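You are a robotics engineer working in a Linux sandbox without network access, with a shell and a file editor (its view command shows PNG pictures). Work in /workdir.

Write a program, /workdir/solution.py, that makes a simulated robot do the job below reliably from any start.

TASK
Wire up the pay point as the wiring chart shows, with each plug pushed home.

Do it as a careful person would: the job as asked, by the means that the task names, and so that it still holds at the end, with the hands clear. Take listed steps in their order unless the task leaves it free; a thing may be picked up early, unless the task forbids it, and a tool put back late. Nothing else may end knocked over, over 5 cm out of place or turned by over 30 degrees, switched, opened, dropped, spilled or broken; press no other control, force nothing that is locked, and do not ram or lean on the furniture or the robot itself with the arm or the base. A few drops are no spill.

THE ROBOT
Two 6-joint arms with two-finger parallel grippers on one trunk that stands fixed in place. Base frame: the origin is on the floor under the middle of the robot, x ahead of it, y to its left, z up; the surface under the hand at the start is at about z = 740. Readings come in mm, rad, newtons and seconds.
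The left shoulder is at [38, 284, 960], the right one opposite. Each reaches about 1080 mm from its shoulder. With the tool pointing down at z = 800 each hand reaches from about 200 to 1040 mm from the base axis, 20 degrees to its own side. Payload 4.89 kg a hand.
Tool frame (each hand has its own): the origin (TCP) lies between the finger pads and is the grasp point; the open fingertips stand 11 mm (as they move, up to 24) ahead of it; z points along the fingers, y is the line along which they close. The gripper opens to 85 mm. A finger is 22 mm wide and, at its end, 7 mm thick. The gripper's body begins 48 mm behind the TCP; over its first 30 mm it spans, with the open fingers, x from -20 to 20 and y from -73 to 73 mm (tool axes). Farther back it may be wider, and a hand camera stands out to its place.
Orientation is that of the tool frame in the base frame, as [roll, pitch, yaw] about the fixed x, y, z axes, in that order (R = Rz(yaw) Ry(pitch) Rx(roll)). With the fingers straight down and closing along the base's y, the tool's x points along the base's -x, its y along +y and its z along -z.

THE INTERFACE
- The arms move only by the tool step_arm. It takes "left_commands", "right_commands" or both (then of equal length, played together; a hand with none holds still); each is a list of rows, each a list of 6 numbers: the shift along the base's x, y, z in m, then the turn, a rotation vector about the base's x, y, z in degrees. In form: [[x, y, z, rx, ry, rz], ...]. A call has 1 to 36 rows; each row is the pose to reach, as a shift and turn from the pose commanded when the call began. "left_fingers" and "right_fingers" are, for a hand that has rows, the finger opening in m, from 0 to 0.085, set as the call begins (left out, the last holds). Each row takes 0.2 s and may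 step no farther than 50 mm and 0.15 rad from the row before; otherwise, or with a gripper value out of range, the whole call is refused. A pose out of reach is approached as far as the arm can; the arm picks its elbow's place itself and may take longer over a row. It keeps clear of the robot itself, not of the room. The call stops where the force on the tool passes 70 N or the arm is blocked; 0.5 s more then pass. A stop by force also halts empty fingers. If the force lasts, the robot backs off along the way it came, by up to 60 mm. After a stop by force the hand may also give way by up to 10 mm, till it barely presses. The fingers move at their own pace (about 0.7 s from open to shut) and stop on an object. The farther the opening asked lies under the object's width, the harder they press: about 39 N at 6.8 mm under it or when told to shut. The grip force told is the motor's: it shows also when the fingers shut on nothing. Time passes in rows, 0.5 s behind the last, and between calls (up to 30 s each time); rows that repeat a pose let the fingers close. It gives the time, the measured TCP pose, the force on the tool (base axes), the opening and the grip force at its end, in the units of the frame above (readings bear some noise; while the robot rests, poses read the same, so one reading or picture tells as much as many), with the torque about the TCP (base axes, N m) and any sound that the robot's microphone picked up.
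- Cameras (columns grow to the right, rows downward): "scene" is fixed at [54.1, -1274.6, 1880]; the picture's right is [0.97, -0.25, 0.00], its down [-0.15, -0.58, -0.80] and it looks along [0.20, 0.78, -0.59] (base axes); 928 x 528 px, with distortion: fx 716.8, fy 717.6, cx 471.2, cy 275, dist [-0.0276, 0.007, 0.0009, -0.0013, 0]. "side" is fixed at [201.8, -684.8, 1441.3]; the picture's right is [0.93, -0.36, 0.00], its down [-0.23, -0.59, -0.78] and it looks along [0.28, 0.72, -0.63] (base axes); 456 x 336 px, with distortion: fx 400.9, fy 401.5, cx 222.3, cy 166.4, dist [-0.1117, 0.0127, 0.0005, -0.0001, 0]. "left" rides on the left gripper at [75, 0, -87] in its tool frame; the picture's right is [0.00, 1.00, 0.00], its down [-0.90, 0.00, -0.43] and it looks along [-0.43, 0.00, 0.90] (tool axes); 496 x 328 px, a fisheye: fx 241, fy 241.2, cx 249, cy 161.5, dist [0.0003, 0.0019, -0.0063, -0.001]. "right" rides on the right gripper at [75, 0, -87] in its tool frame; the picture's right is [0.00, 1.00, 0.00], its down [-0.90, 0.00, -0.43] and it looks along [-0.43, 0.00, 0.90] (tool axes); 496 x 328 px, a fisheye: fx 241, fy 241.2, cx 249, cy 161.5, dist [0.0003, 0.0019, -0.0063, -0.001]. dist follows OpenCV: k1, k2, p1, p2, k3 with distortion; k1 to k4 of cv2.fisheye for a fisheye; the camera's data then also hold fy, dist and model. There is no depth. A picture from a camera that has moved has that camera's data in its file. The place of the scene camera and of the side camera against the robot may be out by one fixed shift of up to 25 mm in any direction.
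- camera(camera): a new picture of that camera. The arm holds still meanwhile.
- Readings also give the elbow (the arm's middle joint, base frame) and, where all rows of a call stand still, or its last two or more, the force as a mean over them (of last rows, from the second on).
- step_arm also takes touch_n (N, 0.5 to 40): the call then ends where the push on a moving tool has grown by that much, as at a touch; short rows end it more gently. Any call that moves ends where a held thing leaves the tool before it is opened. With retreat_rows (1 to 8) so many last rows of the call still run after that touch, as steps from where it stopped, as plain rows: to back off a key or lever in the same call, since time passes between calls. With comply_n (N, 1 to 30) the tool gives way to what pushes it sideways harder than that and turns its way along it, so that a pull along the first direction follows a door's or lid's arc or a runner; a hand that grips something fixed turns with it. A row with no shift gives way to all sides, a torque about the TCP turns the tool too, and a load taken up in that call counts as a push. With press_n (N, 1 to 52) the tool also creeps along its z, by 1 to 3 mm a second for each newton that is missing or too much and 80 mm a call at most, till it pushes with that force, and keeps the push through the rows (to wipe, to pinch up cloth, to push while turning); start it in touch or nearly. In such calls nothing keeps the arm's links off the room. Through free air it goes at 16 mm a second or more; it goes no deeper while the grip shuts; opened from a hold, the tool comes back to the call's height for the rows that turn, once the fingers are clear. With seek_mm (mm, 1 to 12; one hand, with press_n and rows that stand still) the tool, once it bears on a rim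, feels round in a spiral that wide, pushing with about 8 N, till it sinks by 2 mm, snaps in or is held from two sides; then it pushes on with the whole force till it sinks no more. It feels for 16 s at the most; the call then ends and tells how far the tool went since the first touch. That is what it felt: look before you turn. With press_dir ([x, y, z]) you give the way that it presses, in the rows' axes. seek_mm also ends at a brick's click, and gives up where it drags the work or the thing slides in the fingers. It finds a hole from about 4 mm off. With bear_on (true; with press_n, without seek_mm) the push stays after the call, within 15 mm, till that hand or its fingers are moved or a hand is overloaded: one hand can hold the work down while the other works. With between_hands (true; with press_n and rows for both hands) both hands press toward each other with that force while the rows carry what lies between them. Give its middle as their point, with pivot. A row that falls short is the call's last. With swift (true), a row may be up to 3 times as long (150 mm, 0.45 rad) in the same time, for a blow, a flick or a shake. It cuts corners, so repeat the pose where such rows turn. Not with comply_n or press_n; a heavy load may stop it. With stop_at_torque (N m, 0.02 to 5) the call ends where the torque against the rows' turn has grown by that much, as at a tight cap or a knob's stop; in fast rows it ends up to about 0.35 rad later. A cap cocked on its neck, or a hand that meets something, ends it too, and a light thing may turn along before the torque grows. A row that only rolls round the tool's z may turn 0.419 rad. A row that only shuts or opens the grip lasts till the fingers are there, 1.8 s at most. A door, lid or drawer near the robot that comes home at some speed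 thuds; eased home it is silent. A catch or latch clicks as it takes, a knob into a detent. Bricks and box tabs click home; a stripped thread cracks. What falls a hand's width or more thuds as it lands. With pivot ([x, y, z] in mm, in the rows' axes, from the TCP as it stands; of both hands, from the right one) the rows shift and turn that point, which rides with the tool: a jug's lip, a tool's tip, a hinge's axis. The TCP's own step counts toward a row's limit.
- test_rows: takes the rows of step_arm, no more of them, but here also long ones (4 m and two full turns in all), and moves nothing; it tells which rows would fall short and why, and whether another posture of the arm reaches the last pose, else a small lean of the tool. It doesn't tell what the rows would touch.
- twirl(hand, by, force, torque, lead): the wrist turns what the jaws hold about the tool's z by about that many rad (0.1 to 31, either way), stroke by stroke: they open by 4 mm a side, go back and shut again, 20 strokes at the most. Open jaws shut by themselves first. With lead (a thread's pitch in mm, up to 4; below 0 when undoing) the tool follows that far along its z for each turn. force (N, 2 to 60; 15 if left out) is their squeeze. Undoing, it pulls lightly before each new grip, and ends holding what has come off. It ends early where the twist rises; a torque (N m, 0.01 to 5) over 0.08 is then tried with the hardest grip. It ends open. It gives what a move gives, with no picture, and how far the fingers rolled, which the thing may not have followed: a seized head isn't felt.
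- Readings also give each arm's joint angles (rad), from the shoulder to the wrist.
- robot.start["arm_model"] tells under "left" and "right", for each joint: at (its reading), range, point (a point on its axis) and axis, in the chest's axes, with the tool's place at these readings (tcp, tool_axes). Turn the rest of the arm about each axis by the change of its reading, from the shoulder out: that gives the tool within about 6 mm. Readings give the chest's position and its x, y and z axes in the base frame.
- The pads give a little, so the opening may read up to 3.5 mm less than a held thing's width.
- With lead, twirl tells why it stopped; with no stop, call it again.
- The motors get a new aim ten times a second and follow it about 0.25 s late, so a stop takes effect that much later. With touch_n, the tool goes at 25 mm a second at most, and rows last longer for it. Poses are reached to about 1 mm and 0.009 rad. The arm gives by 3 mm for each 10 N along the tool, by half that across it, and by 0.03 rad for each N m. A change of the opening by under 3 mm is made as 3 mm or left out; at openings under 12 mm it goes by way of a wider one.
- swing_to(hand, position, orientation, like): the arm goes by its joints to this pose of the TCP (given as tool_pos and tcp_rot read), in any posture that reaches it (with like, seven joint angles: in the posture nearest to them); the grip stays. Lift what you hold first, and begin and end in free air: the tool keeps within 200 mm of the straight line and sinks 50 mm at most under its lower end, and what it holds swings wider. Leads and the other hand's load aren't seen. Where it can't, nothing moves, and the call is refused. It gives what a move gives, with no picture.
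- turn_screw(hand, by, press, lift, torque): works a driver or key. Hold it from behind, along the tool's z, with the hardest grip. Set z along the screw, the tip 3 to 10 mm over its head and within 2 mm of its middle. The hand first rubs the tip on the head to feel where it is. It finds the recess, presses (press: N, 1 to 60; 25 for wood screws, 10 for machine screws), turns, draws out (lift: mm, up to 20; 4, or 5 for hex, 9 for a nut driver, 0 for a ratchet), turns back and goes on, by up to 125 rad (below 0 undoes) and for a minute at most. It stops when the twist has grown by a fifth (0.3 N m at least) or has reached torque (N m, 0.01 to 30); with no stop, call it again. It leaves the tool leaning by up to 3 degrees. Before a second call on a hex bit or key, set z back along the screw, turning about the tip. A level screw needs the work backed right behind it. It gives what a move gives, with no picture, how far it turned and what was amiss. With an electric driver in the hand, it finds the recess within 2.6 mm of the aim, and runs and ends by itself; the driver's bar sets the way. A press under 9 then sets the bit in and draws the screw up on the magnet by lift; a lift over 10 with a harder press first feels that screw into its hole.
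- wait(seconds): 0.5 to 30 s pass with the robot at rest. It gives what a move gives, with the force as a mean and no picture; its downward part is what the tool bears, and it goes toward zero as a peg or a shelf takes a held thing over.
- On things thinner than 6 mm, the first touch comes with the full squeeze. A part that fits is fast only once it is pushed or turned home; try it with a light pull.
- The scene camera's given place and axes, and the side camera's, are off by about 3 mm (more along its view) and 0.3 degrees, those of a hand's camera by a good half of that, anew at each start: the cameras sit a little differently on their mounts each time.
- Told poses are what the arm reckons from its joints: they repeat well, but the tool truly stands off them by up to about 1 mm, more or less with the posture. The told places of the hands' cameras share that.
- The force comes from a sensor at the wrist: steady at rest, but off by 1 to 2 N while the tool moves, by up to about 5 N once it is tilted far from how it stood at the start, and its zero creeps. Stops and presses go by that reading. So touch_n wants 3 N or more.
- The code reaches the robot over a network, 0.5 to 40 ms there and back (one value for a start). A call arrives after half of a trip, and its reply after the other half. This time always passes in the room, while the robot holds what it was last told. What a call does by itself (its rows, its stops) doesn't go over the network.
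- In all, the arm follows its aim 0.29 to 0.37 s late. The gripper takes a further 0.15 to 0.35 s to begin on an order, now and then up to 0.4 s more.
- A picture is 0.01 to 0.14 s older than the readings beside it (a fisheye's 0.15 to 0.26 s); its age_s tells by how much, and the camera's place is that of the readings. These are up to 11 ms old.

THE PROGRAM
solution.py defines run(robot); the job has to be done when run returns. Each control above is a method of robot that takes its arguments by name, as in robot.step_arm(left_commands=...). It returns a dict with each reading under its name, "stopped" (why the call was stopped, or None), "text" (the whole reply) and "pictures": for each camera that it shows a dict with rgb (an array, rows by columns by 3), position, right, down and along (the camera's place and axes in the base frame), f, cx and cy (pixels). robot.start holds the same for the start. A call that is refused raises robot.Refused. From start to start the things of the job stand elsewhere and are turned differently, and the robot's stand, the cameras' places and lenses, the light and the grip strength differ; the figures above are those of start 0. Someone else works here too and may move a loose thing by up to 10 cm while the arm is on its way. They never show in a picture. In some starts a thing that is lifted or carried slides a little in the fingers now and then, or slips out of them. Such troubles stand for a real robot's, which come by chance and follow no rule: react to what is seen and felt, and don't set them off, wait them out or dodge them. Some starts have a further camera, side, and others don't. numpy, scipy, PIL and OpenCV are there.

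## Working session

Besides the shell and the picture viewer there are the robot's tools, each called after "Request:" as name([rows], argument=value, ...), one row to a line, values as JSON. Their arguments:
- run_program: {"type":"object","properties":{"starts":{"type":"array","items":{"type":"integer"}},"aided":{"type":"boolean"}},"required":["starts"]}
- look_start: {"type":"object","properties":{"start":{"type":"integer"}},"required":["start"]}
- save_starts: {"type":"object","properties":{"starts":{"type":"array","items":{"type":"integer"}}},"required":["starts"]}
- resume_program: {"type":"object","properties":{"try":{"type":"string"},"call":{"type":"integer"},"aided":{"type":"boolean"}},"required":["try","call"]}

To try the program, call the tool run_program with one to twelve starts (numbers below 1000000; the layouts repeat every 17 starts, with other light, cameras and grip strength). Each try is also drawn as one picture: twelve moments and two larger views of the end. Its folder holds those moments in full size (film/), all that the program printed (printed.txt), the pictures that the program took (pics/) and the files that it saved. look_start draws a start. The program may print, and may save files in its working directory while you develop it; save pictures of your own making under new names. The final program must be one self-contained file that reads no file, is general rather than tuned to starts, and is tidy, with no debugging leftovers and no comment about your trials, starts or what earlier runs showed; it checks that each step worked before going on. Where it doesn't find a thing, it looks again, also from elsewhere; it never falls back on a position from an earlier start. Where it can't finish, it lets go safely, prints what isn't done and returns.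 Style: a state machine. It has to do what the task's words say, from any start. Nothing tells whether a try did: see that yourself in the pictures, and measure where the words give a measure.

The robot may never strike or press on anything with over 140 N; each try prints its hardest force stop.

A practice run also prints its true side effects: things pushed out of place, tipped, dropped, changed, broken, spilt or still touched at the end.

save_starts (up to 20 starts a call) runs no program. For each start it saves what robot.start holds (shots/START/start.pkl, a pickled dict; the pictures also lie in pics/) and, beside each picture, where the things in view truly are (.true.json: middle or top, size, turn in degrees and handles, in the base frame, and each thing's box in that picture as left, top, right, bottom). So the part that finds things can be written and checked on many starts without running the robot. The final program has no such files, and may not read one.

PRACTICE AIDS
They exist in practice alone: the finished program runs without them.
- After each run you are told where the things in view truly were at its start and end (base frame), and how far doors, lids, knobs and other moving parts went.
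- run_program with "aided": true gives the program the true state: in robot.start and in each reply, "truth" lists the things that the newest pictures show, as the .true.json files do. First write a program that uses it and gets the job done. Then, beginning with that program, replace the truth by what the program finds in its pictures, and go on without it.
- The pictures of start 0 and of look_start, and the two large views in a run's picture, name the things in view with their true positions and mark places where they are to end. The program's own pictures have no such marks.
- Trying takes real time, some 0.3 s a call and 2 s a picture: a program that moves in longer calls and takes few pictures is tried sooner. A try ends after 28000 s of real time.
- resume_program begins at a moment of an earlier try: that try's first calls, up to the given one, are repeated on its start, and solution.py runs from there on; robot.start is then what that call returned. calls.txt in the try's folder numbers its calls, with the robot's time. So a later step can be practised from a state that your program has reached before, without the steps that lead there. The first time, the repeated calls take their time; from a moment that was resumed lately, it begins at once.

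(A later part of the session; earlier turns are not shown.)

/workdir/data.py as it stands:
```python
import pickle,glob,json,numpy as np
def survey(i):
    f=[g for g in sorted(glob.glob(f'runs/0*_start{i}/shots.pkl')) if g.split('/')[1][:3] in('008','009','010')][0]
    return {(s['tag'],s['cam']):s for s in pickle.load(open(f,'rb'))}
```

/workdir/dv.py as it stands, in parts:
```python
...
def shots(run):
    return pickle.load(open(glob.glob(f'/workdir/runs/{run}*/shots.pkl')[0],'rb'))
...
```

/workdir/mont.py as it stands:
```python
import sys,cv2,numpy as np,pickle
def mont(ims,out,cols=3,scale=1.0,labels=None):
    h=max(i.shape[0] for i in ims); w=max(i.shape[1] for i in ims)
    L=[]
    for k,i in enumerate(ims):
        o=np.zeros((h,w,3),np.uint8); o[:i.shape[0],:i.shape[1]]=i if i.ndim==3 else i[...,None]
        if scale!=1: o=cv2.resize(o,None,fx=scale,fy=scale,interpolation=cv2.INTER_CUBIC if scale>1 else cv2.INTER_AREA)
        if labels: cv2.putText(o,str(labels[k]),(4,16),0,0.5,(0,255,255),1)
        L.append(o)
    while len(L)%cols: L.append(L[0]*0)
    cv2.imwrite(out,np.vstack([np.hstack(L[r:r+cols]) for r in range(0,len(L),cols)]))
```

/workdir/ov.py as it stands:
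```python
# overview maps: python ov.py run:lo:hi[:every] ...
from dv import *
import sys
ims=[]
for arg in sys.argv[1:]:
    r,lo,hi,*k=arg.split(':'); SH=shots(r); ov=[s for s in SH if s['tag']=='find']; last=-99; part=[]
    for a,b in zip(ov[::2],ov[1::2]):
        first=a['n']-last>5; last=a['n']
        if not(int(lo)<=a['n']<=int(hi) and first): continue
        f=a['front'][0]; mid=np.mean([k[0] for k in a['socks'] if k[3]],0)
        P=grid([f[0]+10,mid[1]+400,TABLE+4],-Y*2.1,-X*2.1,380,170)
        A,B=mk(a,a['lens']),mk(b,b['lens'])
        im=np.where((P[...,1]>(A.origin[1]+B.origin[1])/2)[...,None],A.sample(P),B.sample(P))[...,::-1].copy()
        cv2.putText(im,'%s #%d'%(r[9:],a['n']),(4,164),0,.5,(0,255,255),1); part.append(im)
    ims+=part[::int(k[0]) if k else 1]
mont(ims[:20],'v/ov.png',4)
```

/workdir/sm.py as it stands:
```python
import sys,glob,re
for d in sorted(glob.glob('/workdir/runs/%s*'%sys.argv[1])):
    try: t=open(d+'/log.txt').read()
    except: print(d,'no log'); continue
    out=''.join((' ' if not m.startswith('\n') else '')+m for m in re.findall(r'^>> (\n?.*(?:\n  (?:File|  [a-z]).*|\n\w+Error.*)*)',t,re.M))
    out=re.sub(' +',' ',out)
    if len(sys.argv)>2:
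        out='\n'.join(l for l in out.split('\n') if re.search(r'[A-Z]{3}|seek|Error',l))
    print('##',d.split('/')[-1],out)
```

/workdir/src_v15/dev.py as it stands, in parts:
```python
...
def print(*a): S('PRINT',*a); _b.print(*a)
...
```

```bash
cd /workdir && awk 'NR>=850 && NR<=890' runs/020_start31/log.txt | cut -c1-260; echo; awk 'NR>=528 && NR<=570' runs/020_start17/log.txt | cut -c1-260; ls runs/020_start31 runs/020_start31/film; sed -n 470,482p runs/020_start31/calls.txt | cut -c1-400
```

```text
== inspect t757 real1584
   #467 t758 r1.1 l 19 [ 480.4 -370.4  789.9] [ 0.  26.1 -0.7] F [ 0.  2. -0.] w 25.9 ([485.0, -369.0, 783.0], -91.0, 88) left hand out of reach, approached as far as the arm can: row 1 (row 1: the arm would meet
>> ins 
>> PRINT Setback: the left hand did not get where it was sent
== recover t758 real1585
   #468 t759 r0.7 l 2 [ 480.4 -370.4  789.9] [ 0.  26.1 -0.7] F [ 0.  2. -0.] w 25.9 ([485.0, -369.0, 783.0], -91.0, 88) 
   #469 t760 r0.6 l 7 [ 480.3 -370.4  789.9] [ 0.  26.1 -0.7] F [ 0.  2. -1.] w 25.9 ([485.0, -369.0, 783.0], -91.0, 88) left hand out of reach, approached as far as the arm can: row 1 (row 1: the arm would meet
== find t760 real1586
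== inspect t760 real1586
   #470 t760 r0.8 l 19 [ 480.3 -370.4  789.9] [ 0.  26.1 -0.7] F [ 0.  2. -1.] w 25.9 ([485.0, -369.0, 783.0], -91.0, 88) left hand out of reach, approached as far as the arm can: row 1 (row 1: the arm would meet
>> ins 
>> PRINT Setback: the left hand did not get where it was sent
== recover t760 real1587
   #471 t761 r0.6 l 2 [ 480.3 -370.4  789.9] [ 0.  26.1 -0.7] F [ 0.  2. -0.] w 25.9 ([485.0, -369.0, 783.0], -91.0, 88) 
   #472 t762 r0.6 l 7 [ 480.4 -370.4  789.9] [ 0.  26.1 -0.7] F [ 0.  2. -0.] w 25.9 ([485.0, -369.0, 783.0], -91.0, 88) left hand out of reach, approached as far as the arm can: row 1 (row 1: the arm would meet
== find t762 real1588
== inspect t762 real1588
   #473 t763 r0.8 l 19 [ 480.3 -370.4  789.9] [ 0.  26.1 -0.7] F [ 0.  2. -0.] w 25.9 ([485.0, -369.0, 783.0], -91.0, 88) left hand out of reach, approached as far as the arm can: row 1 (row 1: the arm would meet
>> ins 
>> PRINT Setback: the left hand did not get where it was sent
== recover t763 real1589
   #474 t764 r0.6 l 2 [ 480.3 -370.4  789.9] [ 0.  26.1 -0.7] F [ 0.  2. -0.] w 25.9 ([485.0, -369.0, 783.0], -91.0, 88) 
   #475 t765 r0.6 l 7 [ 480.3 -370.4  789.9] [ 0.  26.1 -0.7] F [ 0.  1. -0.] w 25.9 ([485.0, -369.0, 783.0], -91.0, 88) left hand out of reach, approached as far as the arm can: row 1 (row 1: the arm would meet
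== find t765 real1591
== inspect t765 real1591
   #476 t766 r0.8 l 19 [ 480.4 -370.4  789.9] [ 0.  26.1 -0.7] F [ 0.  2. -1.] w 25.9 ([485.0, -369.0, 783.0], -91.0, 88) left hand out of reach, approached as far as the arm can: row 1 (row 1: the arm would meet
>> ins 
>> PRINT Setback: the left hand did not get where it was sent
== recover t766 real1591
   #477 t767 r0.6 l 2 [ 480.4 -370.4  789.9] [ 0.  26.1 -0.7] F [ 0.  2. -0.] w 25.9 ([485.0, -369.0, 783.0], -91.0, 88) 
   #478 t768 r0.7 l 7 [ 480.3 -370.4  789.9] [ 0.  26.1 -0.7] F [ 0.  1. -0.] w 25.9 ([485.0, -369.0, 783.0], -91.0, 88) left hand out of reach, approached as far as the arm can: row 1 (row 1: the arm would meet
== find t768 real1593
== inspect t768 real1593
   #479 t768 r0.8 l 19 [ 480.3 -370.4  789.9] [ 0.  26.1 -0.7] F [ 0.  2. -0.] w 25.9 ([485.0, -369.0, 783.0], -91.0, 88) left hand out of reach, approached as far as the arm can: row 1 (row 1: the arm would meet
>> ins 
>> PRINT Setback: the left hand did not get where it was sent
== recover t768 real1594
   #480 t769 r0.7 l 2 [ 480.3 -370.4  789.9] [ 0.  26.1 -0.7] F [ 0.  2. -1.] w 25.9 ([485.0, -369.0, 783.0], -91.0, 88) 
   #481 t770 r0.6 l 7 [ 480.4 -370.4  789.9] [ 0.  26.1 -0.7] F [ 0.  2. -0.] w 25.9 ([485.0, -369.0, 783.0], -91.0, 88) left hand out of reach, approached as far as the arm can: row 1 (row 1: the arm would meet
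== find t770 real1595
== inspect t770 real1595

   #305 t580 r1.7 r 8 [375.9 -62.  738.5] [70.9  0.1  0.1] F [0. 1. 1.] w 33.6 ([375.0, -63.0, 751.0], 163.0, 73) stopped in row 7 (right hand): the force on the tool changed by as much as was asked; the 
   #306 t582 r1.4 r 3 [376.1 -62.2 740. ] [70.9  0.1  0.1] F [-0.  0.  0.] w 33.6 ([375.0, -63.0, 751.0], 163.0, 73) 
   #307 t584 r2.7 r 2 [376.1 -62.2 740. ] [70.9  0.1  0.1] F [ 0.  0. -0.] w 17.2 ([375.0, -63.0, 751.0], 160.0, 73) 
>> w17.2 z0.0
== lay_down t584 real1123
   test: right hand would fall short: row 25, 26, 27, 28, 29, 30, 31, 32, 33, 34 (row 25: the arm would meet the other arm; short by 7.0 mm and 0.052 rad; another posture of the arm reaches the last pose)
   test: right hand would fall short: row 11, 12, 13, 14, 15, 16 (row 11: the arm would meet the other arm; short by 45.0 mm and 0.0 rad; another posture of the arm reaches the last pose)
   test: right hand would fall short: row 28 (row 28: joint 6 at its end (1 is at the shoulder); short by 16.0 mm and 0.157 rad; another posture of the arm reaches the last pose)
   #312 t602 r72.0 r 24 [311.6 290.9 809.9] [70.8  0.1  0.1] F [ 0. -0. -0.] w 16.8 ([311.0, 290.0, 821.0], 161.0, 73) 
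   #313 t607 r18.4 r 8 [300.3 349.8 764.7] [70.9  0.1  0.1] F [ 0.  0. -0.] w 16.8 ([300.0, 349.0, 775.0], 161.0, 73) 
   #314 t610 r7.9 r 10 [300.6 349.7 743. ] [70.8  0.1  0.1] F [1. 0. 2.] w 16.8 ([300.0, 349.0, 753.0], 161.0, 73) 
>> LAY (375,-65) (299,348) at (301,350,3,71,0,0) w16.8
== release t610 real1223
   #315 t612 r3.2 r 2 [300.5 349.8 743. ] [70.9  0.1  0.1] F [1. 0. 1.] w 26.8 
   #316 t616 r4.5 r 10 [300.2 349.7 829.4] [70.9  0.1  0.1] F [0. 1. 0.] w 26.8 
== find t616 real1231
   #317 t618 r1.5 r 18 [300.3 349.7 864.2] [70.9 -0.2  0.1] F [ 0.  1. -1.] w 84.8 right hand out of reach, approached as far as the arm can: row 2 (row 2: the arm would mee
>> PRINT Setback: the right hand did not get where it was sent
== recover t618 real1232
== find t618 real1232
   #318 t619 r0.8 r 17 [300.2 349.8 865.2] [70.9 -0.2  0.1] F [ 1.  0. -0.] w 84.8 right hand out of reach, approached as far as the arm can: row 1 (row 1: the arm would mee
>> PRINT Setback: the right hand did not get where it was sent
== recover t619 real1233
== find t619 real1233
   #319 t620 r0.8 r 17 [300.2 349.8 865.2] [70.9 -0.2  0.1] F [ 0.  1. -0.] w 84.8 right hand out of reach, approached as far as the arm can: row 1 (row 1: the arm would mee
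>> PRINT Setback: the right hand did not get where it was sent
== recover t620 real1234
== find t620 real1234
   #320 t621 r0.7 r 17 [300.2 349.8 865.2] [70.9 -0.2  0.1] F [ 1.  0. -0.] w 84.8 right hand out of reach, approached as far as the arm can: row 1 (row 1: the arm would mee
>> PRINT Setback: the right hand did not get where it was sent
== recover t621 real1234
== find t621 real1234
   #321 t622 r0.7 r 17 [300.2 349.8 865.2] [70.9 -0.2  0.1] F [ 0.  0. -0.] w 84.8 right hand out of reach, approached as far as the arm can: row 1 (row 1: the arm would mee
>> PRINT Setback: the right hand did not get where it was sent
== recover t622 real1235
== find t622 real1235
   #322 t622 r0.8 r 17 [300.2 349.8 865.2] [70.9 -0.2  0.1] F [ 0.  0. -1.] w 84.8 right hand out of reach, approached as far as the arm can: row 1 (row 1: the arm would mee
>> PRINT Setback: the right hand did not get where it was sent
== recover t622 real1236
== find t622 real1236
   #323 t623 r0.8 r 17 [300.2 349.8 865.2] [70.9 -0.2  0.1] F [ 0.  0. -0.] w 84.8 right hand out of reach, approached as far as the arm can: row 1 (row 1: the arm would mee
>> PRINT Setback: the right hand did not get where it was sent
== recover t623 real1237
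runs/020_start31:
calls.txt
film
film.png
log.txt
pics
printed.txt
shots.pkl
solution.py

runs/020_start31/film:
00_0s.png
01_23s.png
02_63s.png
03_94s.png
04_122s.png
05_192s.png
06_246s.png
07_345s.png
08_429s.png
09_530s.png
10_741s.png
11_783s.png
470 760.3 s step_arm
471 761.3 s step_arm
472 762.2 s step_arm
473 763.0 s step_arm
474 764.0 s step_arm
475 764.9 s step_arm
476 765.7 s step_arm
477 766.7 s step_arm
478 767.6 s step_arm
479 768.4 s step_arm
480 769.4 s step_arm
481 770.2 s step_arm
482 771.1 s step_arm
```

```bash
cd /workdir && grep -n "== insert\|== release" runs/020_start31/log.txt | tail -2; awk 'NR>=770 && NR<=800' runs/020_start31/log.txt | cut -c1-250; python - <<'E'
import pickle
for r in ('020_start31','020_start17'):
    S=pickle.load(open('/workdir/runs/%s/shots.pkl'%r,'rb')); s=S[-1]; print(s['n'],s['tag'],s['read'])
E
```

```text
629:== insert t667 real1475
638:== release t684 real1523
== inspect t730 real1562
   #437 t731 r0.9 l 19 [ 480.3 -370.4  789.9] [ 0.  26.1 -0.7] F [ 0.  2. -0.] w 25.9 ([485.0, -369.0, 783.0], -91.0, 88) left hand out of reach, approached as far as the arm can: row 1 (row 1: the arm would meet
>> ins 
>> PRINT Setback: the left hand did not get where it was sent
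== recover t731 real1563
   #438 t732 r0.7 l 2 [ 480.3 -370.4  789.9] [ 0.  26.1 -0.7] F [ 0.  1. -0.] w 25.9 ([485.0, -369.0, 783.0], -91.0, 88) 
   #439 t733 r0.6 l 7 [ 480.4 -370.4  789.9] [ 0.  26.1 -0.7] F [ 0.  2. -0.] w 25.9 ([485.0, -369.0, 783.0], -91.0, 88) left hand out of reach, approached as far as the arm can: row 1 (row 1: the arm would meet
== find t733 real1564
== inspect t733 real1564
   #440 t733 r0.9 l 19 [ 480.3 -370.4  789.9] [ 0.  26.1 -0.7] F [ 0.  1. -1.] w 25.9 ([485.0, -369.0, 783.0], -91.0, 88) left hand out of reach, approached as far as the arm can: row 1 (row 1: the arm would meet
>> ins 
>> PRINT Setback: the left hand did not get where it was sent
== recover t733 real1565
   #441 t734 r0.7 l 2 [ 480.3 -370.4  789.9] [ 0.  26.1 -0.7] F [ 0.  1. -1.] w 25.9 ([485.0, -369.0, 783.0], -91.0, 88) 
   #442 t735 r0.6 l 7 [ 480.3 -370.4  789.9] [ 0.  26.1 -0.7] F [ 0.  2. -0.] w 25.9 ([485.0, -369.0, 783.0], -91.0, 88) left hand out of reach, approached as far as the arm can: row 1 (row 1: the arm would meet
== find t735 real1567
== inspect t735 real1567
   #443 t736 r0.9 l 19 [ 480.4 -370.4  789.9] [ 0.  26.1 -0.7] F [ 0.  2. -1.] w 25.9 ([485.0, -369.0, 783.0], -91.0, 88) left hand out of reach, approached as far as the arm can: row 1 (row 1: the arm would meet
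>> ins 
>> PRINT Setback: the left hand did not get where it was sent
== recover t736 real1567
   #444 t737 r0.7 l 2 [ 480.4 -370.4  789.9] [ 0.  26.1 -0.7] F [ 0.  2. -1.] w 25.9 ([485.0, -369.0, 783.0], -91.0, 88) 
   #445 t738 r0.6 l 7 [ 480.4 -370.4  789.9] [ 0.  26.1 -0.7] F [ 0.  2. -1.] w 25.9 ([485.0, -369.0, 783.0], -91.0, 88) left hand out of reach, approached as far as the arm can: row 1 (row 1: the arm would meet
== find t738 real1569
== inspect t738 real1569
   #446 t739 r0.9 l 19 [ 480.3 -370.4  789.9] [ 0.  26.1 -0.7] F [ 0.  2. -1.] w 25.9 ([485.0, -369.0, 783.0], -91.0, 88) left hand out of reach, approached as far as the arm can: row 1 (row 1: the arm would meet
>> ins 
>> PRINT Setback: the left hand did not get where it was sent
== recover t739 real1570
   #447 t740 r0.7 l 2 [ 480.3 -370.4  789.9] [ 0.  26.1 -0.7] F [ 0.  2. -1.] w 25.9 ([485.0, -369.0, 783.0], -91.0, 88) 
   #448 t741 r0.6 l 7 [ 480.3 -370.4  789.9] [ 0.  26.1 -0.7] F [ 0.  2. -0.] w 25.9 ([485.0, -369.0, 783.0], -91.0, 88) left hand out of reach, approached as far as the arm can: row 1 (row 1: the arm would meet
381 insert {'stopped': None, 't': 667.3, 'left_tool_pos': [445.5, -370.4, 794.3], 'left_tcp_rot': [-3.141, 0.408, -3.138], 'left_force': [-0.2, 1.9, -0.7], 'left_mean force': [-0.05, 1.65, -0.52], 'left_wrist_torque': [-0.17, -0.02, -0.1], 'left_gripper_width': 13.1, 'left_grip_force': 43.7, 'left_joint angles': [1.059, 1.087, 0.0, 0.909, 2.203, 1.925, 1.026], 'left_elbow': [238.0, 87.9, 1158.1], 'right_tool_pos': [369.9, -400.0, 1105.2], 'right_tcp_rot': [3.142, 0.0, -3.136], 'right_force': [0.0, 0.3, 0.0], 'right_mean force': [-0.03, 0.3, -0.24], 'right_wrist_torque': [-0.06, -0.03, 0.02], 'right_gripper_width': 85.1, 'right_grip_force': 0.1, 'right_joint angles': [-0.382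, -0.52, 0.0, 2.044, 1.524, 1.571, -0.387], 'right_elbow': [-134.0, -335.1, 1328.9], "left joints allow a turn about the tool's z of": [4.014, -1.92], 'chest position': [0.0, 0.1, 959.9], 'chest axes': [[1.0, 0.0, 0.0], [0.0, 1.0, 0.0], [0.0, 0.0, 1.0]]}
303 grasp {'stopped': None, 't': 575.7, 'left_tool_pos': [370.2, 389.8, 1105.5], 'left_tcp_rot': [3.141, 0.004, 3.137], 'left_force': [1.1, 0.5, -0.4], 'left_mean force': [1.13, 0.39, -0.43], 'left_wrist_torque': [-0.09, 0.15, -0.01], 'left_gripper_width': 85.2, 'left_grip_force': 0.2, 'left_joint angles': [-0.347, -0.52, 0.0, 2.044, 1.527, 1.569, -0.353], 'left_elbow': [-136.0, 341.1, 1329.1], 'right_tool_pos': [375.0, -61.8, 809.5], 'right_tcp_rot': [-3.136, 0.004, -1.899], 'right_force': [0.1, 0.6, 0.2], 'right_mean force': [0.16, 0.61, -0.12], 'right_wrist_torque': [-0.09, -0.02, 0.0], 'right_gripper_width': 33.6, 'right_grip_force': 0.1, 'right_joint angles': [0.565, 0.295, 0.0, 2.21, 2.512, 1.573, -0.677], 'right_elbow': [161.0, -348.0, 1367.1], "right joints allow a turn about the tool's z of": [3.665, -2.269], 'chest position': [-0.1, -0.1, 960.1], 'chest axes': [[1.0, 0.0, 0.0], [0.0, 1.0, 0.0], [0.0, 0.0, 1.0]]}
```

View /workdir/runs/020_start31/film/11_783s.png

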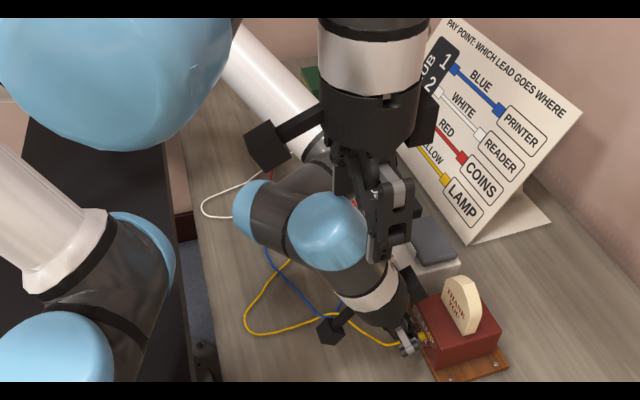

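```bash
cd /workdir && ls shots | tr '\n' ' '; cat dv.py | head -40; python - <<'E'
import cv2,glob,numpy as np
ims=[]
for s in (0,1,3,5,8,11,13,14,16):
    f=glob.glob('/workdir/shots/%d/pics/*scene.png'%s)
    if f: ims.append(cv2.resize(cv2.imread(f[0]),(520,296)))
while len(ims)%3: ims.append(ims[0]*0)
cv2.imwrite('/workdir/v/a.png',np.vstack([np.hstack(ims[i:i+3]) for i in range(0,len(ims),3)]))
E
```

```text
0 1 10 11 12 13 14 15 16 2 3 4 5 6 7 8 9 import glob
for f in sorted(glob.glob('/workdir/src/p[0-9].py')): exec(compile(open(f).read(),f,'exec'))
from data import survey
from mont import mont
np.set_printoptions(suppress=True,linewidth=200,precision=2)
def mk(s,lens):
    r=s['read']; c=s['cam']; R=Rotation.from_euler('xyz',r[c+'_tcp_rot']).as_matrix()
    return View(s,np.array(r[c+'_tool_pos'])+R@lens,LENS_AXES@R.T)
def views(i):
    S=survey(i); L={c:locate_lens(S['chart',c]) for c in('left','right')}
    return {k:mk(s,L[k[1]]) for k,s in S.items()}
FACE=[500,550,500,500,550,500,500,500,500,550,600,550,500,500,500,550,600]
SHAPE=dict(blue=FLAT,white=FLAT,red=ROUND,yellow=ROUND)
def errs(p,truth):
    T=[t for t in truth if t['name']==p.colour+' plug']
    if not T: return np.full(5,99.)
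    mid=p.along((p.shape.nose-BOOT)/2); t=min(T,key=lambda t:np.linalg.norm(t['centre']-mid))
    d=(mid-t['centre'])@frame(p.heading); return np.r_[d,(p.heading-t['yaw'])%180-90,wrap(p.heading-t['yaw']-90)]
def setup(i):
    V=views(i); f=find_front([V['top','left'],V['top','right']]); FV=[v for k,v in V.items() if k[0].startswith('front')]
    f,S=find_sockets(FV,f)
    V={k:TableView(v,f) for k,v in V.items() if k[0]!='chart'}
    return V,f,S
def showamt(v):
    a=v.amounts; im=np.stack([a['blue']+a['white'],a['yellow']+a['white'],a['red']+a['yellow']+a['white']],-1); im[~v.usable]=.2
    return (np.clip(im,0,1)*255).astype('u1')
import pickle
def shots(run):
    return pickle.load(open(glob.glob(f'/workdir/runs/{run}*/shots.pkl')[0],'rb'))
def tv(s): return TableView(mk(s,s['lens']),Front(s['front'][0],s['front'][1]))
def trueplug(s,colour,near,heading):
    T=[t for t in s['truth'] if t['name']==colour+' plug']; t=min(T,key=lambda t:np.linalg.norm(np.array(t['centre'])-near))
    h=t['yaw']+90; h=h if abs(wrap(h-heading))<90 else h+180; p=Plug(colour,SHAPE[colour],np.array(t['centre'],float),wrap(h),t['tilt']-90.)
    return replace(p,centre=p.along((BOOT-p.shape.nose)/2))
def crop(v,P,r=40,k=4,im=None,plugs=()):
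    u=v.project(P).round().astype(int); im=v.rgb[...,::-1] if im is None else im
    im=np.pad(im,((r,r),(r,r),(0,0)))[u[1]:u[1]+2*r,u[0]:u[0]+2*r]; im=cv2.resize(im,None,fx=k,fy=k,interpolation=cv2.INTER_CUBIC)
    for p,c in zip(plugs,((0,255,0),(255,0,255))):
        for part in (p.body(),p.boot()): cv2.polylines(im,[cv2.convexHull(((v.project(part)-u+r+.5)*k).astype('i4'))],True,c,1)
    return im
```

View /workdir/v/a.png

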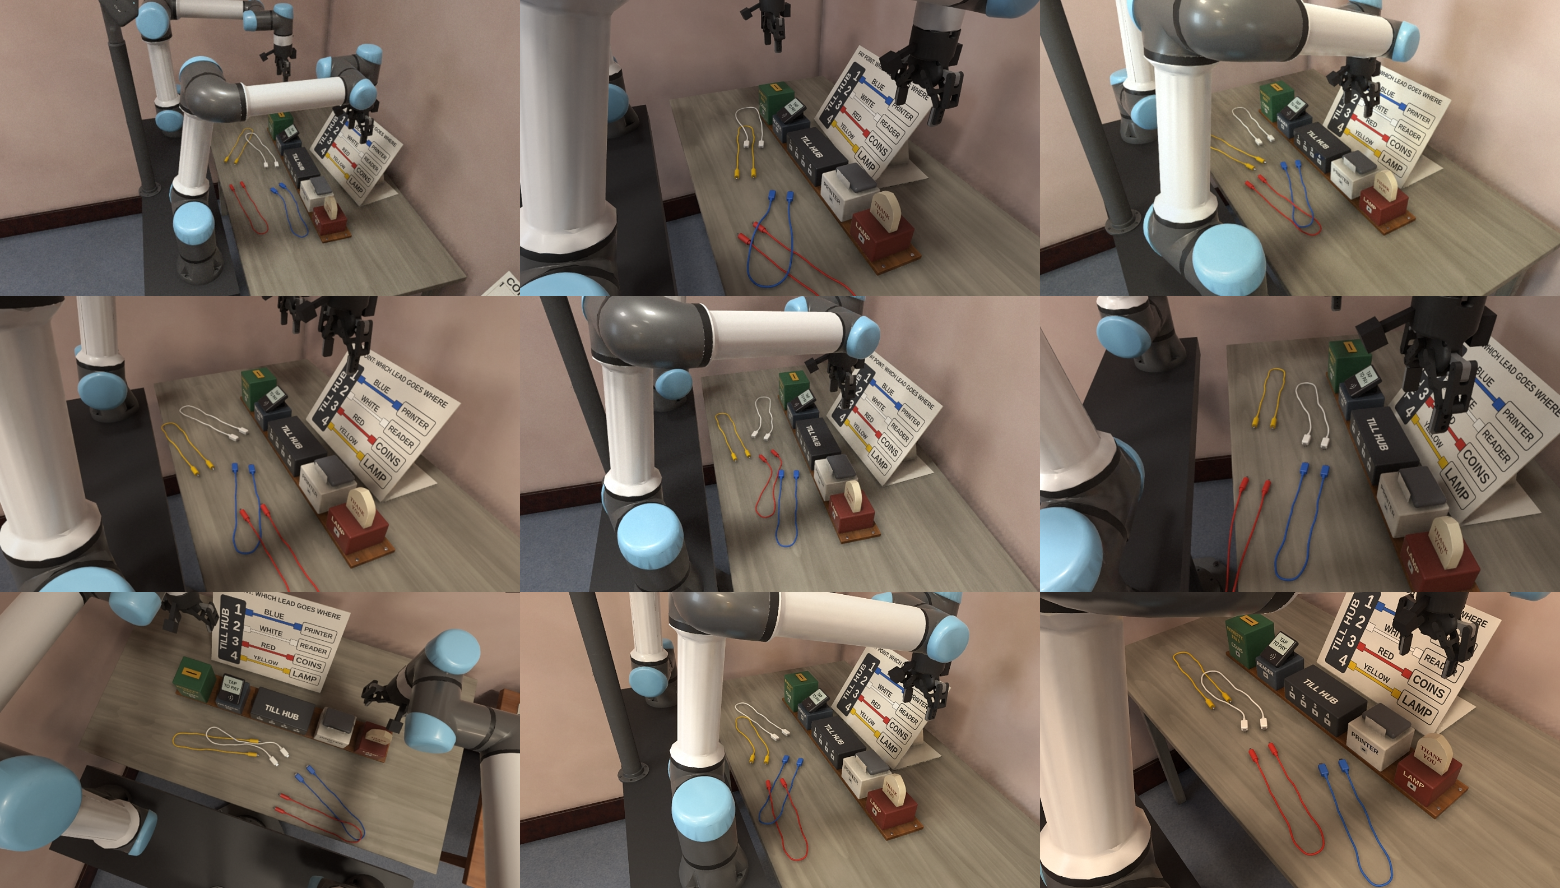

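```bash
cd /workdir && grep -n "test:" runs/020_start31/log.txt | tail -3 | cut -c1-250; cat src/p1.py; cat start0/pics/000_scene.json | head -c 600; python - <<'E'
import cv2
im=cv2.imread('/workdir/shots/0/pics/'+[f for f in __import__('os').listdir('/workdir/shots/0/pics') if f.endswith('scene.png')][0]); cv2.imwrite('/workdir/v/a.png',im)
E
```

```text
612:   test: right hand would fall short: row 29, 30, 31 (row 29: the arm would meet the robot's body; short by 6.0 mm and 0.035 rad; another posture of the arm reaches the last pose)
613:   test: right hand would fall short: row 29, 30, 31 (row 29: the arm would meet the robot's body; short by 6.0 mm and 0.035 rad; another posture of the arm reaches the last pose)
614:   test: right hand would fall short: row 31, 32, 33 (row 31: the arm would meet the robot's body; short by 6.0 mm and 0.035 rad; another posture of the arm reaches the last pose)

# ---------------------------------------------------------------- pictures

class View:
    """A hand camera's fisheye picture and the place from which it was taken."""

    def __init__(self, picture, origin, axes):
        self.rgb = picture["rgb"]
        self.origin, self.axes = np.asarray(origin, float), np.asarray(axes, float)
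        self.focal = np.array([picture["f"], picture.get("fy", picture["f"])])
        self.centre = np.array([picture["cx"], picture["cy"]])
        self.series = np.r_[np.asarray(picture.get("dist", [0] * 4), float)[3::-1], 1.0]

    def project(self, points):
        local = (np.asarray(points, float) - self.origin) @ self.axes.T
        radius = np.hypot(local[..., 0], local[..., 1]) + 1e-9
        angle = np.arctan2(radius, local[..., 2])
        bent = angle * np.polyval(self.series, np.minimum(angle, 1.4) ** 2)
        return local[..., :2] * (bent / radius)[..., None] * self.focal + self.centre

    def ray(self, pixels):
        flat = (np.asarray(pixels, float) - self.centre) / self.focal
        angle = bent = np.linalg.norm(flat, axis=-1, keepdims=True) + 1e-9
        for _ in range(6):
            angle = bent / np.polyval(self.series, angle ** 2)
        return np.concatenate([flat / bent * np.sin(angle), np.cos(angle)], -1) @ self.axes

    def sample(self, points, image=None):
        """The picture at a grid of places; black where it doesn't show them."""
        pixels = self.project(points).astype(np.float32)
        image = self.rgb if image is None else image
        return cv2.remap(image, pixels[..., 0], pixels[..., 1], cv2.INTER_LINEAR)


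def grid(corner, across, down, columns, rows):
    return (np.asarray(corner, float) + np.arange(columns)[None, :, None] * np.asarray(across)
            + np.arange(rows)[:, None, None] * np.asarray(down))


def triangulate(origins, points):
    """The place nearest to the sight lines from the origins through the points."""
    across = [np.eye(3) - np.outer(d, d) for d in unit(np.asarray(points) - origins)]
    return np.linalg.solve(sum(across), sum(a @ o for a, o in zip(across, origins)))


def chroma(rgb):
    """Per pixel: log red/green, log blue/green and log green."""
    logs = np.log(cv2.GaussianBlur(rgb.astype(np.float32), (0, 0), 0.6) + 6)
    return np.stack([logs[..., 0] - logs[..., 1], logs[..., 2] - logs[..., 1], logs[..., 1]], -1)


def locate_lens(picture):
    """Where the camera sits in the tool frame, from the outline of the wide open fingers."""
    points, outward = [], []
    for side in (1, -1):
        for edge, normal in (([[11, side * y, 7.1] for y in np.linspace(44, 48, 4)], Z),
                             ([[x, side * 42.5, 9.8] for x in np.linspace(-6, 6, 7)], -side * Y),
                             ([[-11, side * 42.5, z] for z in np.linspace(-21, 3, 7)], -side * Y)):
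            points += edge
            outward += [normal] * len(edge)
    points, outward = np.array(points, float), np.array(outward)
    grey = ndimage.gaussian_filter(picture["rgb"].mean(2), 0.7)
    lens = LENS
    for reach in (9, 4, 4):
        view = View(picture, lens, LENS_AXES)
        pixels = view.project(points)
        normals = unit(view.project(points + outward) - pixels)
        steps = np.arange(-reach, reach + 0.1, 0.25)
        lines = pixels[:, None] + steps[None, :, None] * normals[:, None]
        slope = np.gradient(ndimage.map_coordinates(grey, [lines[..., 1], lines[..., 0]]), axis=1)
        weight = np.clip(slope - 0.6 * slope.max(1, keepdims=True), 1e-9, None)
        edges = pixels + ((weight * steps).sum(1) / weight.sum(1))[:, None] * normals
        fit = least_squares(
            lambda at: ((View(picture, at, LENS_AXES).project(points) - edges) * normals).sum(1),
            lens, loss="soft_l1", f_scale=0.5)
        lens = fit.x
    trusted = np.median(np.abs(fit.fun)) < 0.8 and np.linalg.norm(lens - LENS) < 8
    return lens if trusted else LENS

{"position": [54.1, -1274.6, 1880.0], "right": [0.9681, -0.2505, 0.0], "down": [-0.1489, -0.5755, -0.8041], "along": [0.2014, 0.7785, -0.5945], "f": 716.8, "cx": 471.2, "cy": 275.0, "fy": 717.6, "dist": [-0.0276, 0.007, 0.0009, -0.0013, 0], "model": "radial", "age_s": 0.038}
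```

View /workdir/v/a.png

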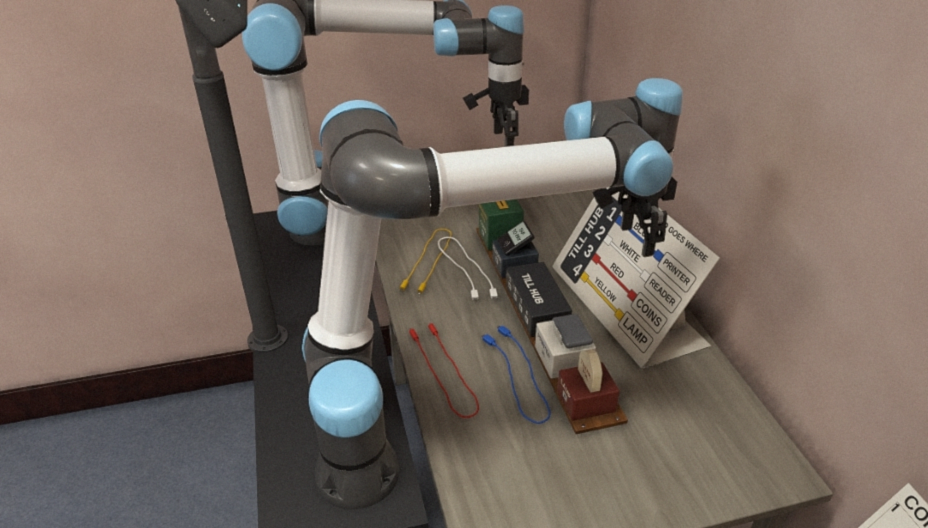

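```bash
cd /workdir && python - <<'E'
import json,numpy as np
c=json.load(open('start0/pics/000_scene.json'))
def bp(u,v,z):
    d=np.array(c['right'])*(u-c['cx'])/c['f']+np.array(c['down'])*(v-c['cy'])/c['fy']+np.array(c['along']); o=np.array(c['position']); return (o+d*(z-o[2])/d[2]).round()
print(bp(0,424,0),bp(250,385,0)); print(bp(832,497,740),bp(590,196,740),bp(440,525,740),bp(385,215,740))
E
```

```text
[-1096.   759.     0.] [-261.  736.    0.]
[ 923. -633.  740.] [906. 529. 740.] [ 194. -507.  740.] [265. 578. 740.]
```

```bash
cd /workdir && python sm.py 020_start23 | sed -n 10,22p | cut -c1-260; cat t13.py ex.py | head -50; python ov.py 020_start23:200:330
```

```text
#214 t445 yellow (421,-52,10) 1.3 ->hub 0.89 err(0.2,0.4,0.0) -1 pitch0 R ready d15 o30 (8,12,0) c0.5 w13.6 z2.7 inhand(-0.0,-0.3,0.0) 0,0 ins 30* z0,1
#240 t486 white (319,-3,-100) 1.1 ->hub 0.84 err(0.3,0.6,-0.0) -0 pitch0 L ready d16 o33 (-100,12,0) c0.5 w16.7 z2.1 inhand(-0.7,0.2,-0.3) 0,0 ins 30* z0,0
#266 t536 white (367,-9,-100) 1.0 ->dev 0.77 err(0.9,0.8,-0.0) -2 pitch0 R PINCH d141 o20 (68,0,0) c4.3 back w3.1 z-0.4 LAY (367,-9) (328,24) at (351,149,9,76,0,0) w3.1
#290 t587 white (444,-15,-70) 1.0 ->dev 0.81 err(0.6,0.1,-0.0) 0 pitch0 NOGRIP 
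#302 t603 white (430,48,170) 0.9 ->dev 0.45 EDGE RAISED(8.7,-27.4) DISMISS
#314 t624 white (421,74,160) 0.9 ->dev views6 0.44 EDGE DISMISS
#333 t642 white (408,92,-90) 0.9 ->dev views6 0.36 EDGE DISMISS
#351 t661 white (467,-31,-44) 0.0 ->dev views8 0.00 RAISED(-4.0,0.0) err(27.3,3.2,-4.0) 29 pitch0 NOGRIP 
#372 t684 white (420,32,150) 0.8 ->dev views8 0.68 EDGE err(-1.6,-1.5,2.5) -4 pitch0 NOGRIP 
#394 t709 white (379,95,140) 0.7 ->dev views8 0.40 EDGE DISMISS PRINT Setback: no plug was found that can be taken
#429 t732 white (445,-16,-70) 1.0 ->dev 0.81 err(0.8,-0.0,-0.0) -0 pitch0 NOGRIP 
#440 t747 white (430,48,170) 0.9 ->dev 0.41 EDGE RAISED(8.4,-2.8) DISMISS
#452 t768 white (421,74,160) 0.9 ->dev views6 0.44 EDGE DISMISS
from dv import *
import sys,time
ims=[];C={}
for a in sys.argv[1:]:
    r,n=a.split(':')
    if r not in C: C={r:shots(r)}
    E=[s for s in C[r] if s['tag']=='examine' and s['n']>int(n)][:3]; V=[tv(s) for s in E]; e=E[0]; st=station(e)
    g=Plug(e['colour'],SHAPE[e['colour']],e['plug'][0],e['plug'][1]); p=measure_plug(V,g)
    if p.score<.6: p=g
    t=time.time(); G=grips_for(p,st,V); t=time.time()-t
    tr=follow_cord(V,p,150); ob=obstacles(V,p,tr)
    c=p.centre-30*bearing(p.heading); P=grid([c[0]+110,c[1]+110,TABLE+4],-Y*.55,-X*.55,400,400); im=V[0].sample(P)[...,::-1].copy()
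    px=lambda q:(int((c[1]+110-q[1])/.55),int((c[0]+110-q[0])/.55))
    for q in ob: cv2.circle(im,px(q),0,(0,255,0) if q[2]<748 else (0,255,255) if q[2]<758 else (255,0,255),1)
    for q,h in tr: cv2.circle(im,px(q),1,(255,255,255),1)
    for k in G[:1]:
        for s in(1,-1):
            Q=[k.pose.tip+frame(k.pose.heading)@[x,s*y,0] for x,y in((-11,k.opening/2),(11,k.opening/2),(11,k.opening/2+7),(-11,k.opening/2+7))]
            cv2.polylines(im,[np.array([px(q) for q in Q])],True,(255,255,0),1)
        cv2.line(im,px(k.pose.tip),px(k.pose.tip+k.back_out),(255,255,0),1)
    cv2.putText(im,a[4:]+' '+p.colour,(4,392),0,.45,(0,255,255),1); ims.append(im)
    print(a,'%.1fs %.2f'%(t,p.score),len(G),'ready',sum(k.ready for k in G),[('B' if k.on_body else 'P')+'H'*k.over_cords+'%.1f/%d'%(k.cost,np.linalg.norm(k.back_out)) for k in G[:4]])
mont(ims,'v/a.png',4)
# close views of rounds: python ex.py run:n run:n ...
from dv import *
import sys
ims=[]; C={}
for a in sys.argv[1:]:
    r,n=a.split(':'); SH=C.setdefault(r,None) or shots(r); C[r]=SH
    E=[s for s in SH if s['tag']=='examine' and s['n']>int(n)][:2]
    c=E[0]['plug'][0]; P=grid([c[0]+90,c[1]+90,TABLE+6],-Y*.6,-X*.6,300,300)
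    for s in E:
        im=mk(s,s['lens']).sample(P)[...,::-1].copy(); cv2.putText(im,a[4:]+' '+s['colour'],(4,292),0,.45,(0,255,255),1); ims.append(im)
mont(ims,'v/a.png',4)
```

View /workdir/v/ov.png

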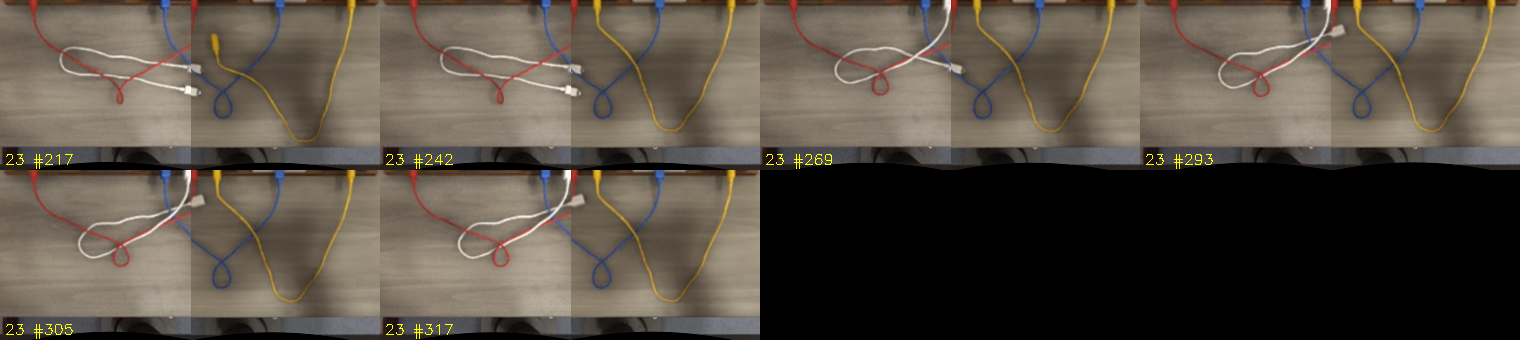

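```bash
cd /workdir && tail -12 dv.py; python t13.py 020_start23:266 020_start23:290 020_start25:220 020_start33:300; python sm.py 020_start25 | sed -n 8,26p | cut -c1-200
```

```text
    T=[t for t in s['truth'] if t['name']==colour+' plug']; t=min(T,key=lambda t:np.linalg.norm(np.array(t['centre'])-near))
    h=t['yaw']+90; h=h if abs(wrap(h-heading))<90 else h+180; p=Plug(colour,SHAPE[colour],np.array(t['centre'],float),wrap(h),t['tilt']-90.)
    return replace(p,centre=p.along((BOOT-p.shape.nose)/2))
def crop(v,P,r=40,k=4,im=None,plugs=()):
    u=v.project(P).round().astype(int); im=v.rgb[...,::-1] if im is None else im
    im=np.pad(im,((r,r),(r,r),(0,0)))[u[1]:u[1]+2*r,u[0]:u[0]+2*r]; im=cv2.resize(im,None,fx=k,fy=k,interpolation=cv2.INTER_CUBIC)
    for p,c in zip(plugs,((0,255,0),(255,0,255))):
        for part in (p.body(),p.boot()): cv2.polylines(im,[cv2.convexHull(((v.project(part)-u+r+.5)*k).astype('i4'))],True,c,1)
    return im
def station(s):
    socks=[Socket(p,SHAPE[c],'',c,h,f) for p,c,f,h in s['socks']]
    return Station(Front(*s['front'][:2]),socks,s['front'][2])
020_start23:266 0.4s 0.77 82 ready 0 ['P4.3/49', 'P4.3/49', 'P4.8/27', 'P4.8/49']
020_start23:290 0.3s 0.81 0 ready 0 []
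020_start25:220 0.3s 0.66 12 ready 0 ['BH8.7/0', 'BH8.7/0', 'BH9.4/0', 'BH9.7/0']
020_start33:300 0.3s 0.85 8 ready 0 ['BH8.6/0', 'BH8.7/0', 'BH8.6/0', 'BH8.7/0']
#175 t320 yellow (318,131,-50) 1.0 ->dev 0.67 RAISED(6.8,-1.8) err(-2.1,1.6,6.8) 4 pitch0 L HIGH d16 o21 (-40,0,0) c9.0 w21.3 z12.4 PRINT Setback: a finger met something beside the yellow plug
#194 t350 yellow (319,130,-50) 1.1 ->dev 0.65 RAISED(4.9,-1.9) err(-7.3,-2.3,4.9) 13 pitch0 L HIGH d1 o25 (-24,0,0) c9.0 w24.8 z7.0 PRINT Setback: a finger met something beside the yellow plug
#213 t381 yellow (318,131,-50) 1.1 ->dev 0.67 RAISED(6.6,-0.8) err(-2.0,1.1,6.6) 3 pitch0 L HIGH d7 o21 (-39,0,0) c11.3 w21.3 z12.3 PRINT Setback: a finger met something beside the yellow plug
#231 t412 yellow (319,130,-50) 1.1 ->dev 0.67 RAISED(4.2,-3.2) err(-8.3,-2.6,4.2) 10 pitch0 L HIGH d13 o25 (-25,0,0) c9.7 w25.7 z11.0 PRINT Setback: a finger met something beside the yellow plug
#249 t442 yellow (319,130,-50) 1.1 ->dev 0.67 RAISED(4.2,-8.7) err(-9.0,-2.1,4.2) 15 pitch0 NOGRIP 
#260 t458 yellow (286,163,150) 0.9 ->dev 0.75 err(-48.9,0.5,-0.0) -3 pitch0 L PINCH d129 o20 (104,12,0) c4.4 back tests7 w2.7 z1.7 LAY (286,168) (276,105) at (216,202,5,104,12,0) w2.7
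#291 t507 yellow (364,107,0) 1.1 ->hub 0.84 RAISED(1.5,2.5) err(-1.2,-0.5,1.5) -1 pitch0 L HIGH d22 o30 (-24,0,0) c10.6 w30.8 z15.0 PRINT Setback: a finger met something beside the yellow plug
#308 t529 yellow (366,109,0) 1.1 ->hub 0.84 RAISED(1.2,2.2) err(-1.1,-0.6,1.2) -1 pitch0 L HIGH d13 o21 (-24,0,0) c11.6 w21.3 z14.8 PRINT Setback: a finger met something beside the yellow plug
#325 t552 yellow (366,109,0) 1.1 ->hub 0.84 RAISED(1.9,2.1) err(-1.8,-0.3,1.9) -1 pitch0 L HIGH d1 o21 (-25,0,0) c14.6 w21.6 z12.3 PRINT Setback: a finger met something beside the yellow plug
#342 t574 yellow (364,109,0) 1.1 ->hub 0.81 err(-1.3,-0.1,0.0) -1 pitch0 L PINCH d162 o11 (-29,0,0) c5.8 back w3.2 z0.8 LAY (348,102) (361,27) at (229,94,3,-29,0,0) w3.2
#366 t615 yellow (423,56,-30) 1.3 ->hub 0.85 err(-0.2,-0.5,0.0) -0 pitch0 L HIGH d16 o21 (-33,0,0) c9.6 w21.3 z8.7 PRINT Setback: a finger met something beside the yellow plug
#383 t641 yellow (423,61,-30) 1.3 ->hub 0.88 err(-0.1,-0.7,0.0) -1 pitch0 L PINCH d112 o15 (-26,0,0) c4.3 back w3.2 z0.0 LAY (422,62) (397,6) at (311,53,3,-25,0,0) w3.2
#406 t683 yellow (393,52,0) 1.0 ->dev 0.90 err(0.5,-0.2,0.0) 0 pitch0 L PINCH d132 o11 (-19,0,0) c4.6 back w2.4 z-0.5 LAY (387,53) (361,-13) at (244,3,3,-19,0,0) w2.4
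#430 t734 yellow (402,76,20) 0.9 ->dev 0.83 RAISED(1.2,6.2) err(-0.9,-0.0,1.2) -2 pitch0 L PINCH d92 o20 (-7,0,0) c3.1 back w3.2 z-0.8 LAY (394,76) (403,155) at (325,151,3,-7,0,0) w3.2
#454 t780 yellow (366,106,-30) 1.3 ->hub 0.87 RAISED(5.2,-18.2) err(-0.8,-0.5,0.2) -10 pitch-21 L PINCH d160 o20 (-17,0,0) c4.5 back w2.4 z-0.8 LAY (362,107) (363,167) at (220,200,6,-17,0,0) w2.4
#476 t820 yellow (345,119,-50) 1.3 ->hub 0.88 RAISED(6.3,-22.9) err(-0.4,-1.5,0.3) 1 pitch-26 L PINCH d164 o20 (-10,0,0) c4.7 back w19.7 z2.9 PRINT Setback: a finger met something beside the yellow pl
#493 t844 yellow (342,116,-40) 1.3 ->hub 0.89 RAISED(6.4,-22.2) err(-0.5,-1.5,0.4) -0 pitch-26 L PINCH d174 o15 (-7,0,6) c5.4 back tests4 w2.7 z0.7 LAY (341,120) (363,9) at (218,79,2,-7,0,0) w2.7
#519 t888 yellow (369,109,30) 1.1 ->hub 0.86 RAISED(5.6,-15.6) err(-1.4,0.5,0.6) 30 pitch-20 L PINCH d131 o20 (-7,0,0) c4.1 back w2.4 z-0.8 LAY (372,111) (403,164) at (291,125,3,-7,0,0) w2.4
#541 t929 yellow (294,86,-60) 1.2 ->dev 0.86 RAISED(4.1,-8.3) err(-1.0,-0.7,1.1) -36 pitch-12 R ready d14 o30 (-64,12,0) c0.5 w13.5 z2.0 inhand(0.7,-0.2,-1.1) 12,-4 ins 30 seek 30* z1,-2
```

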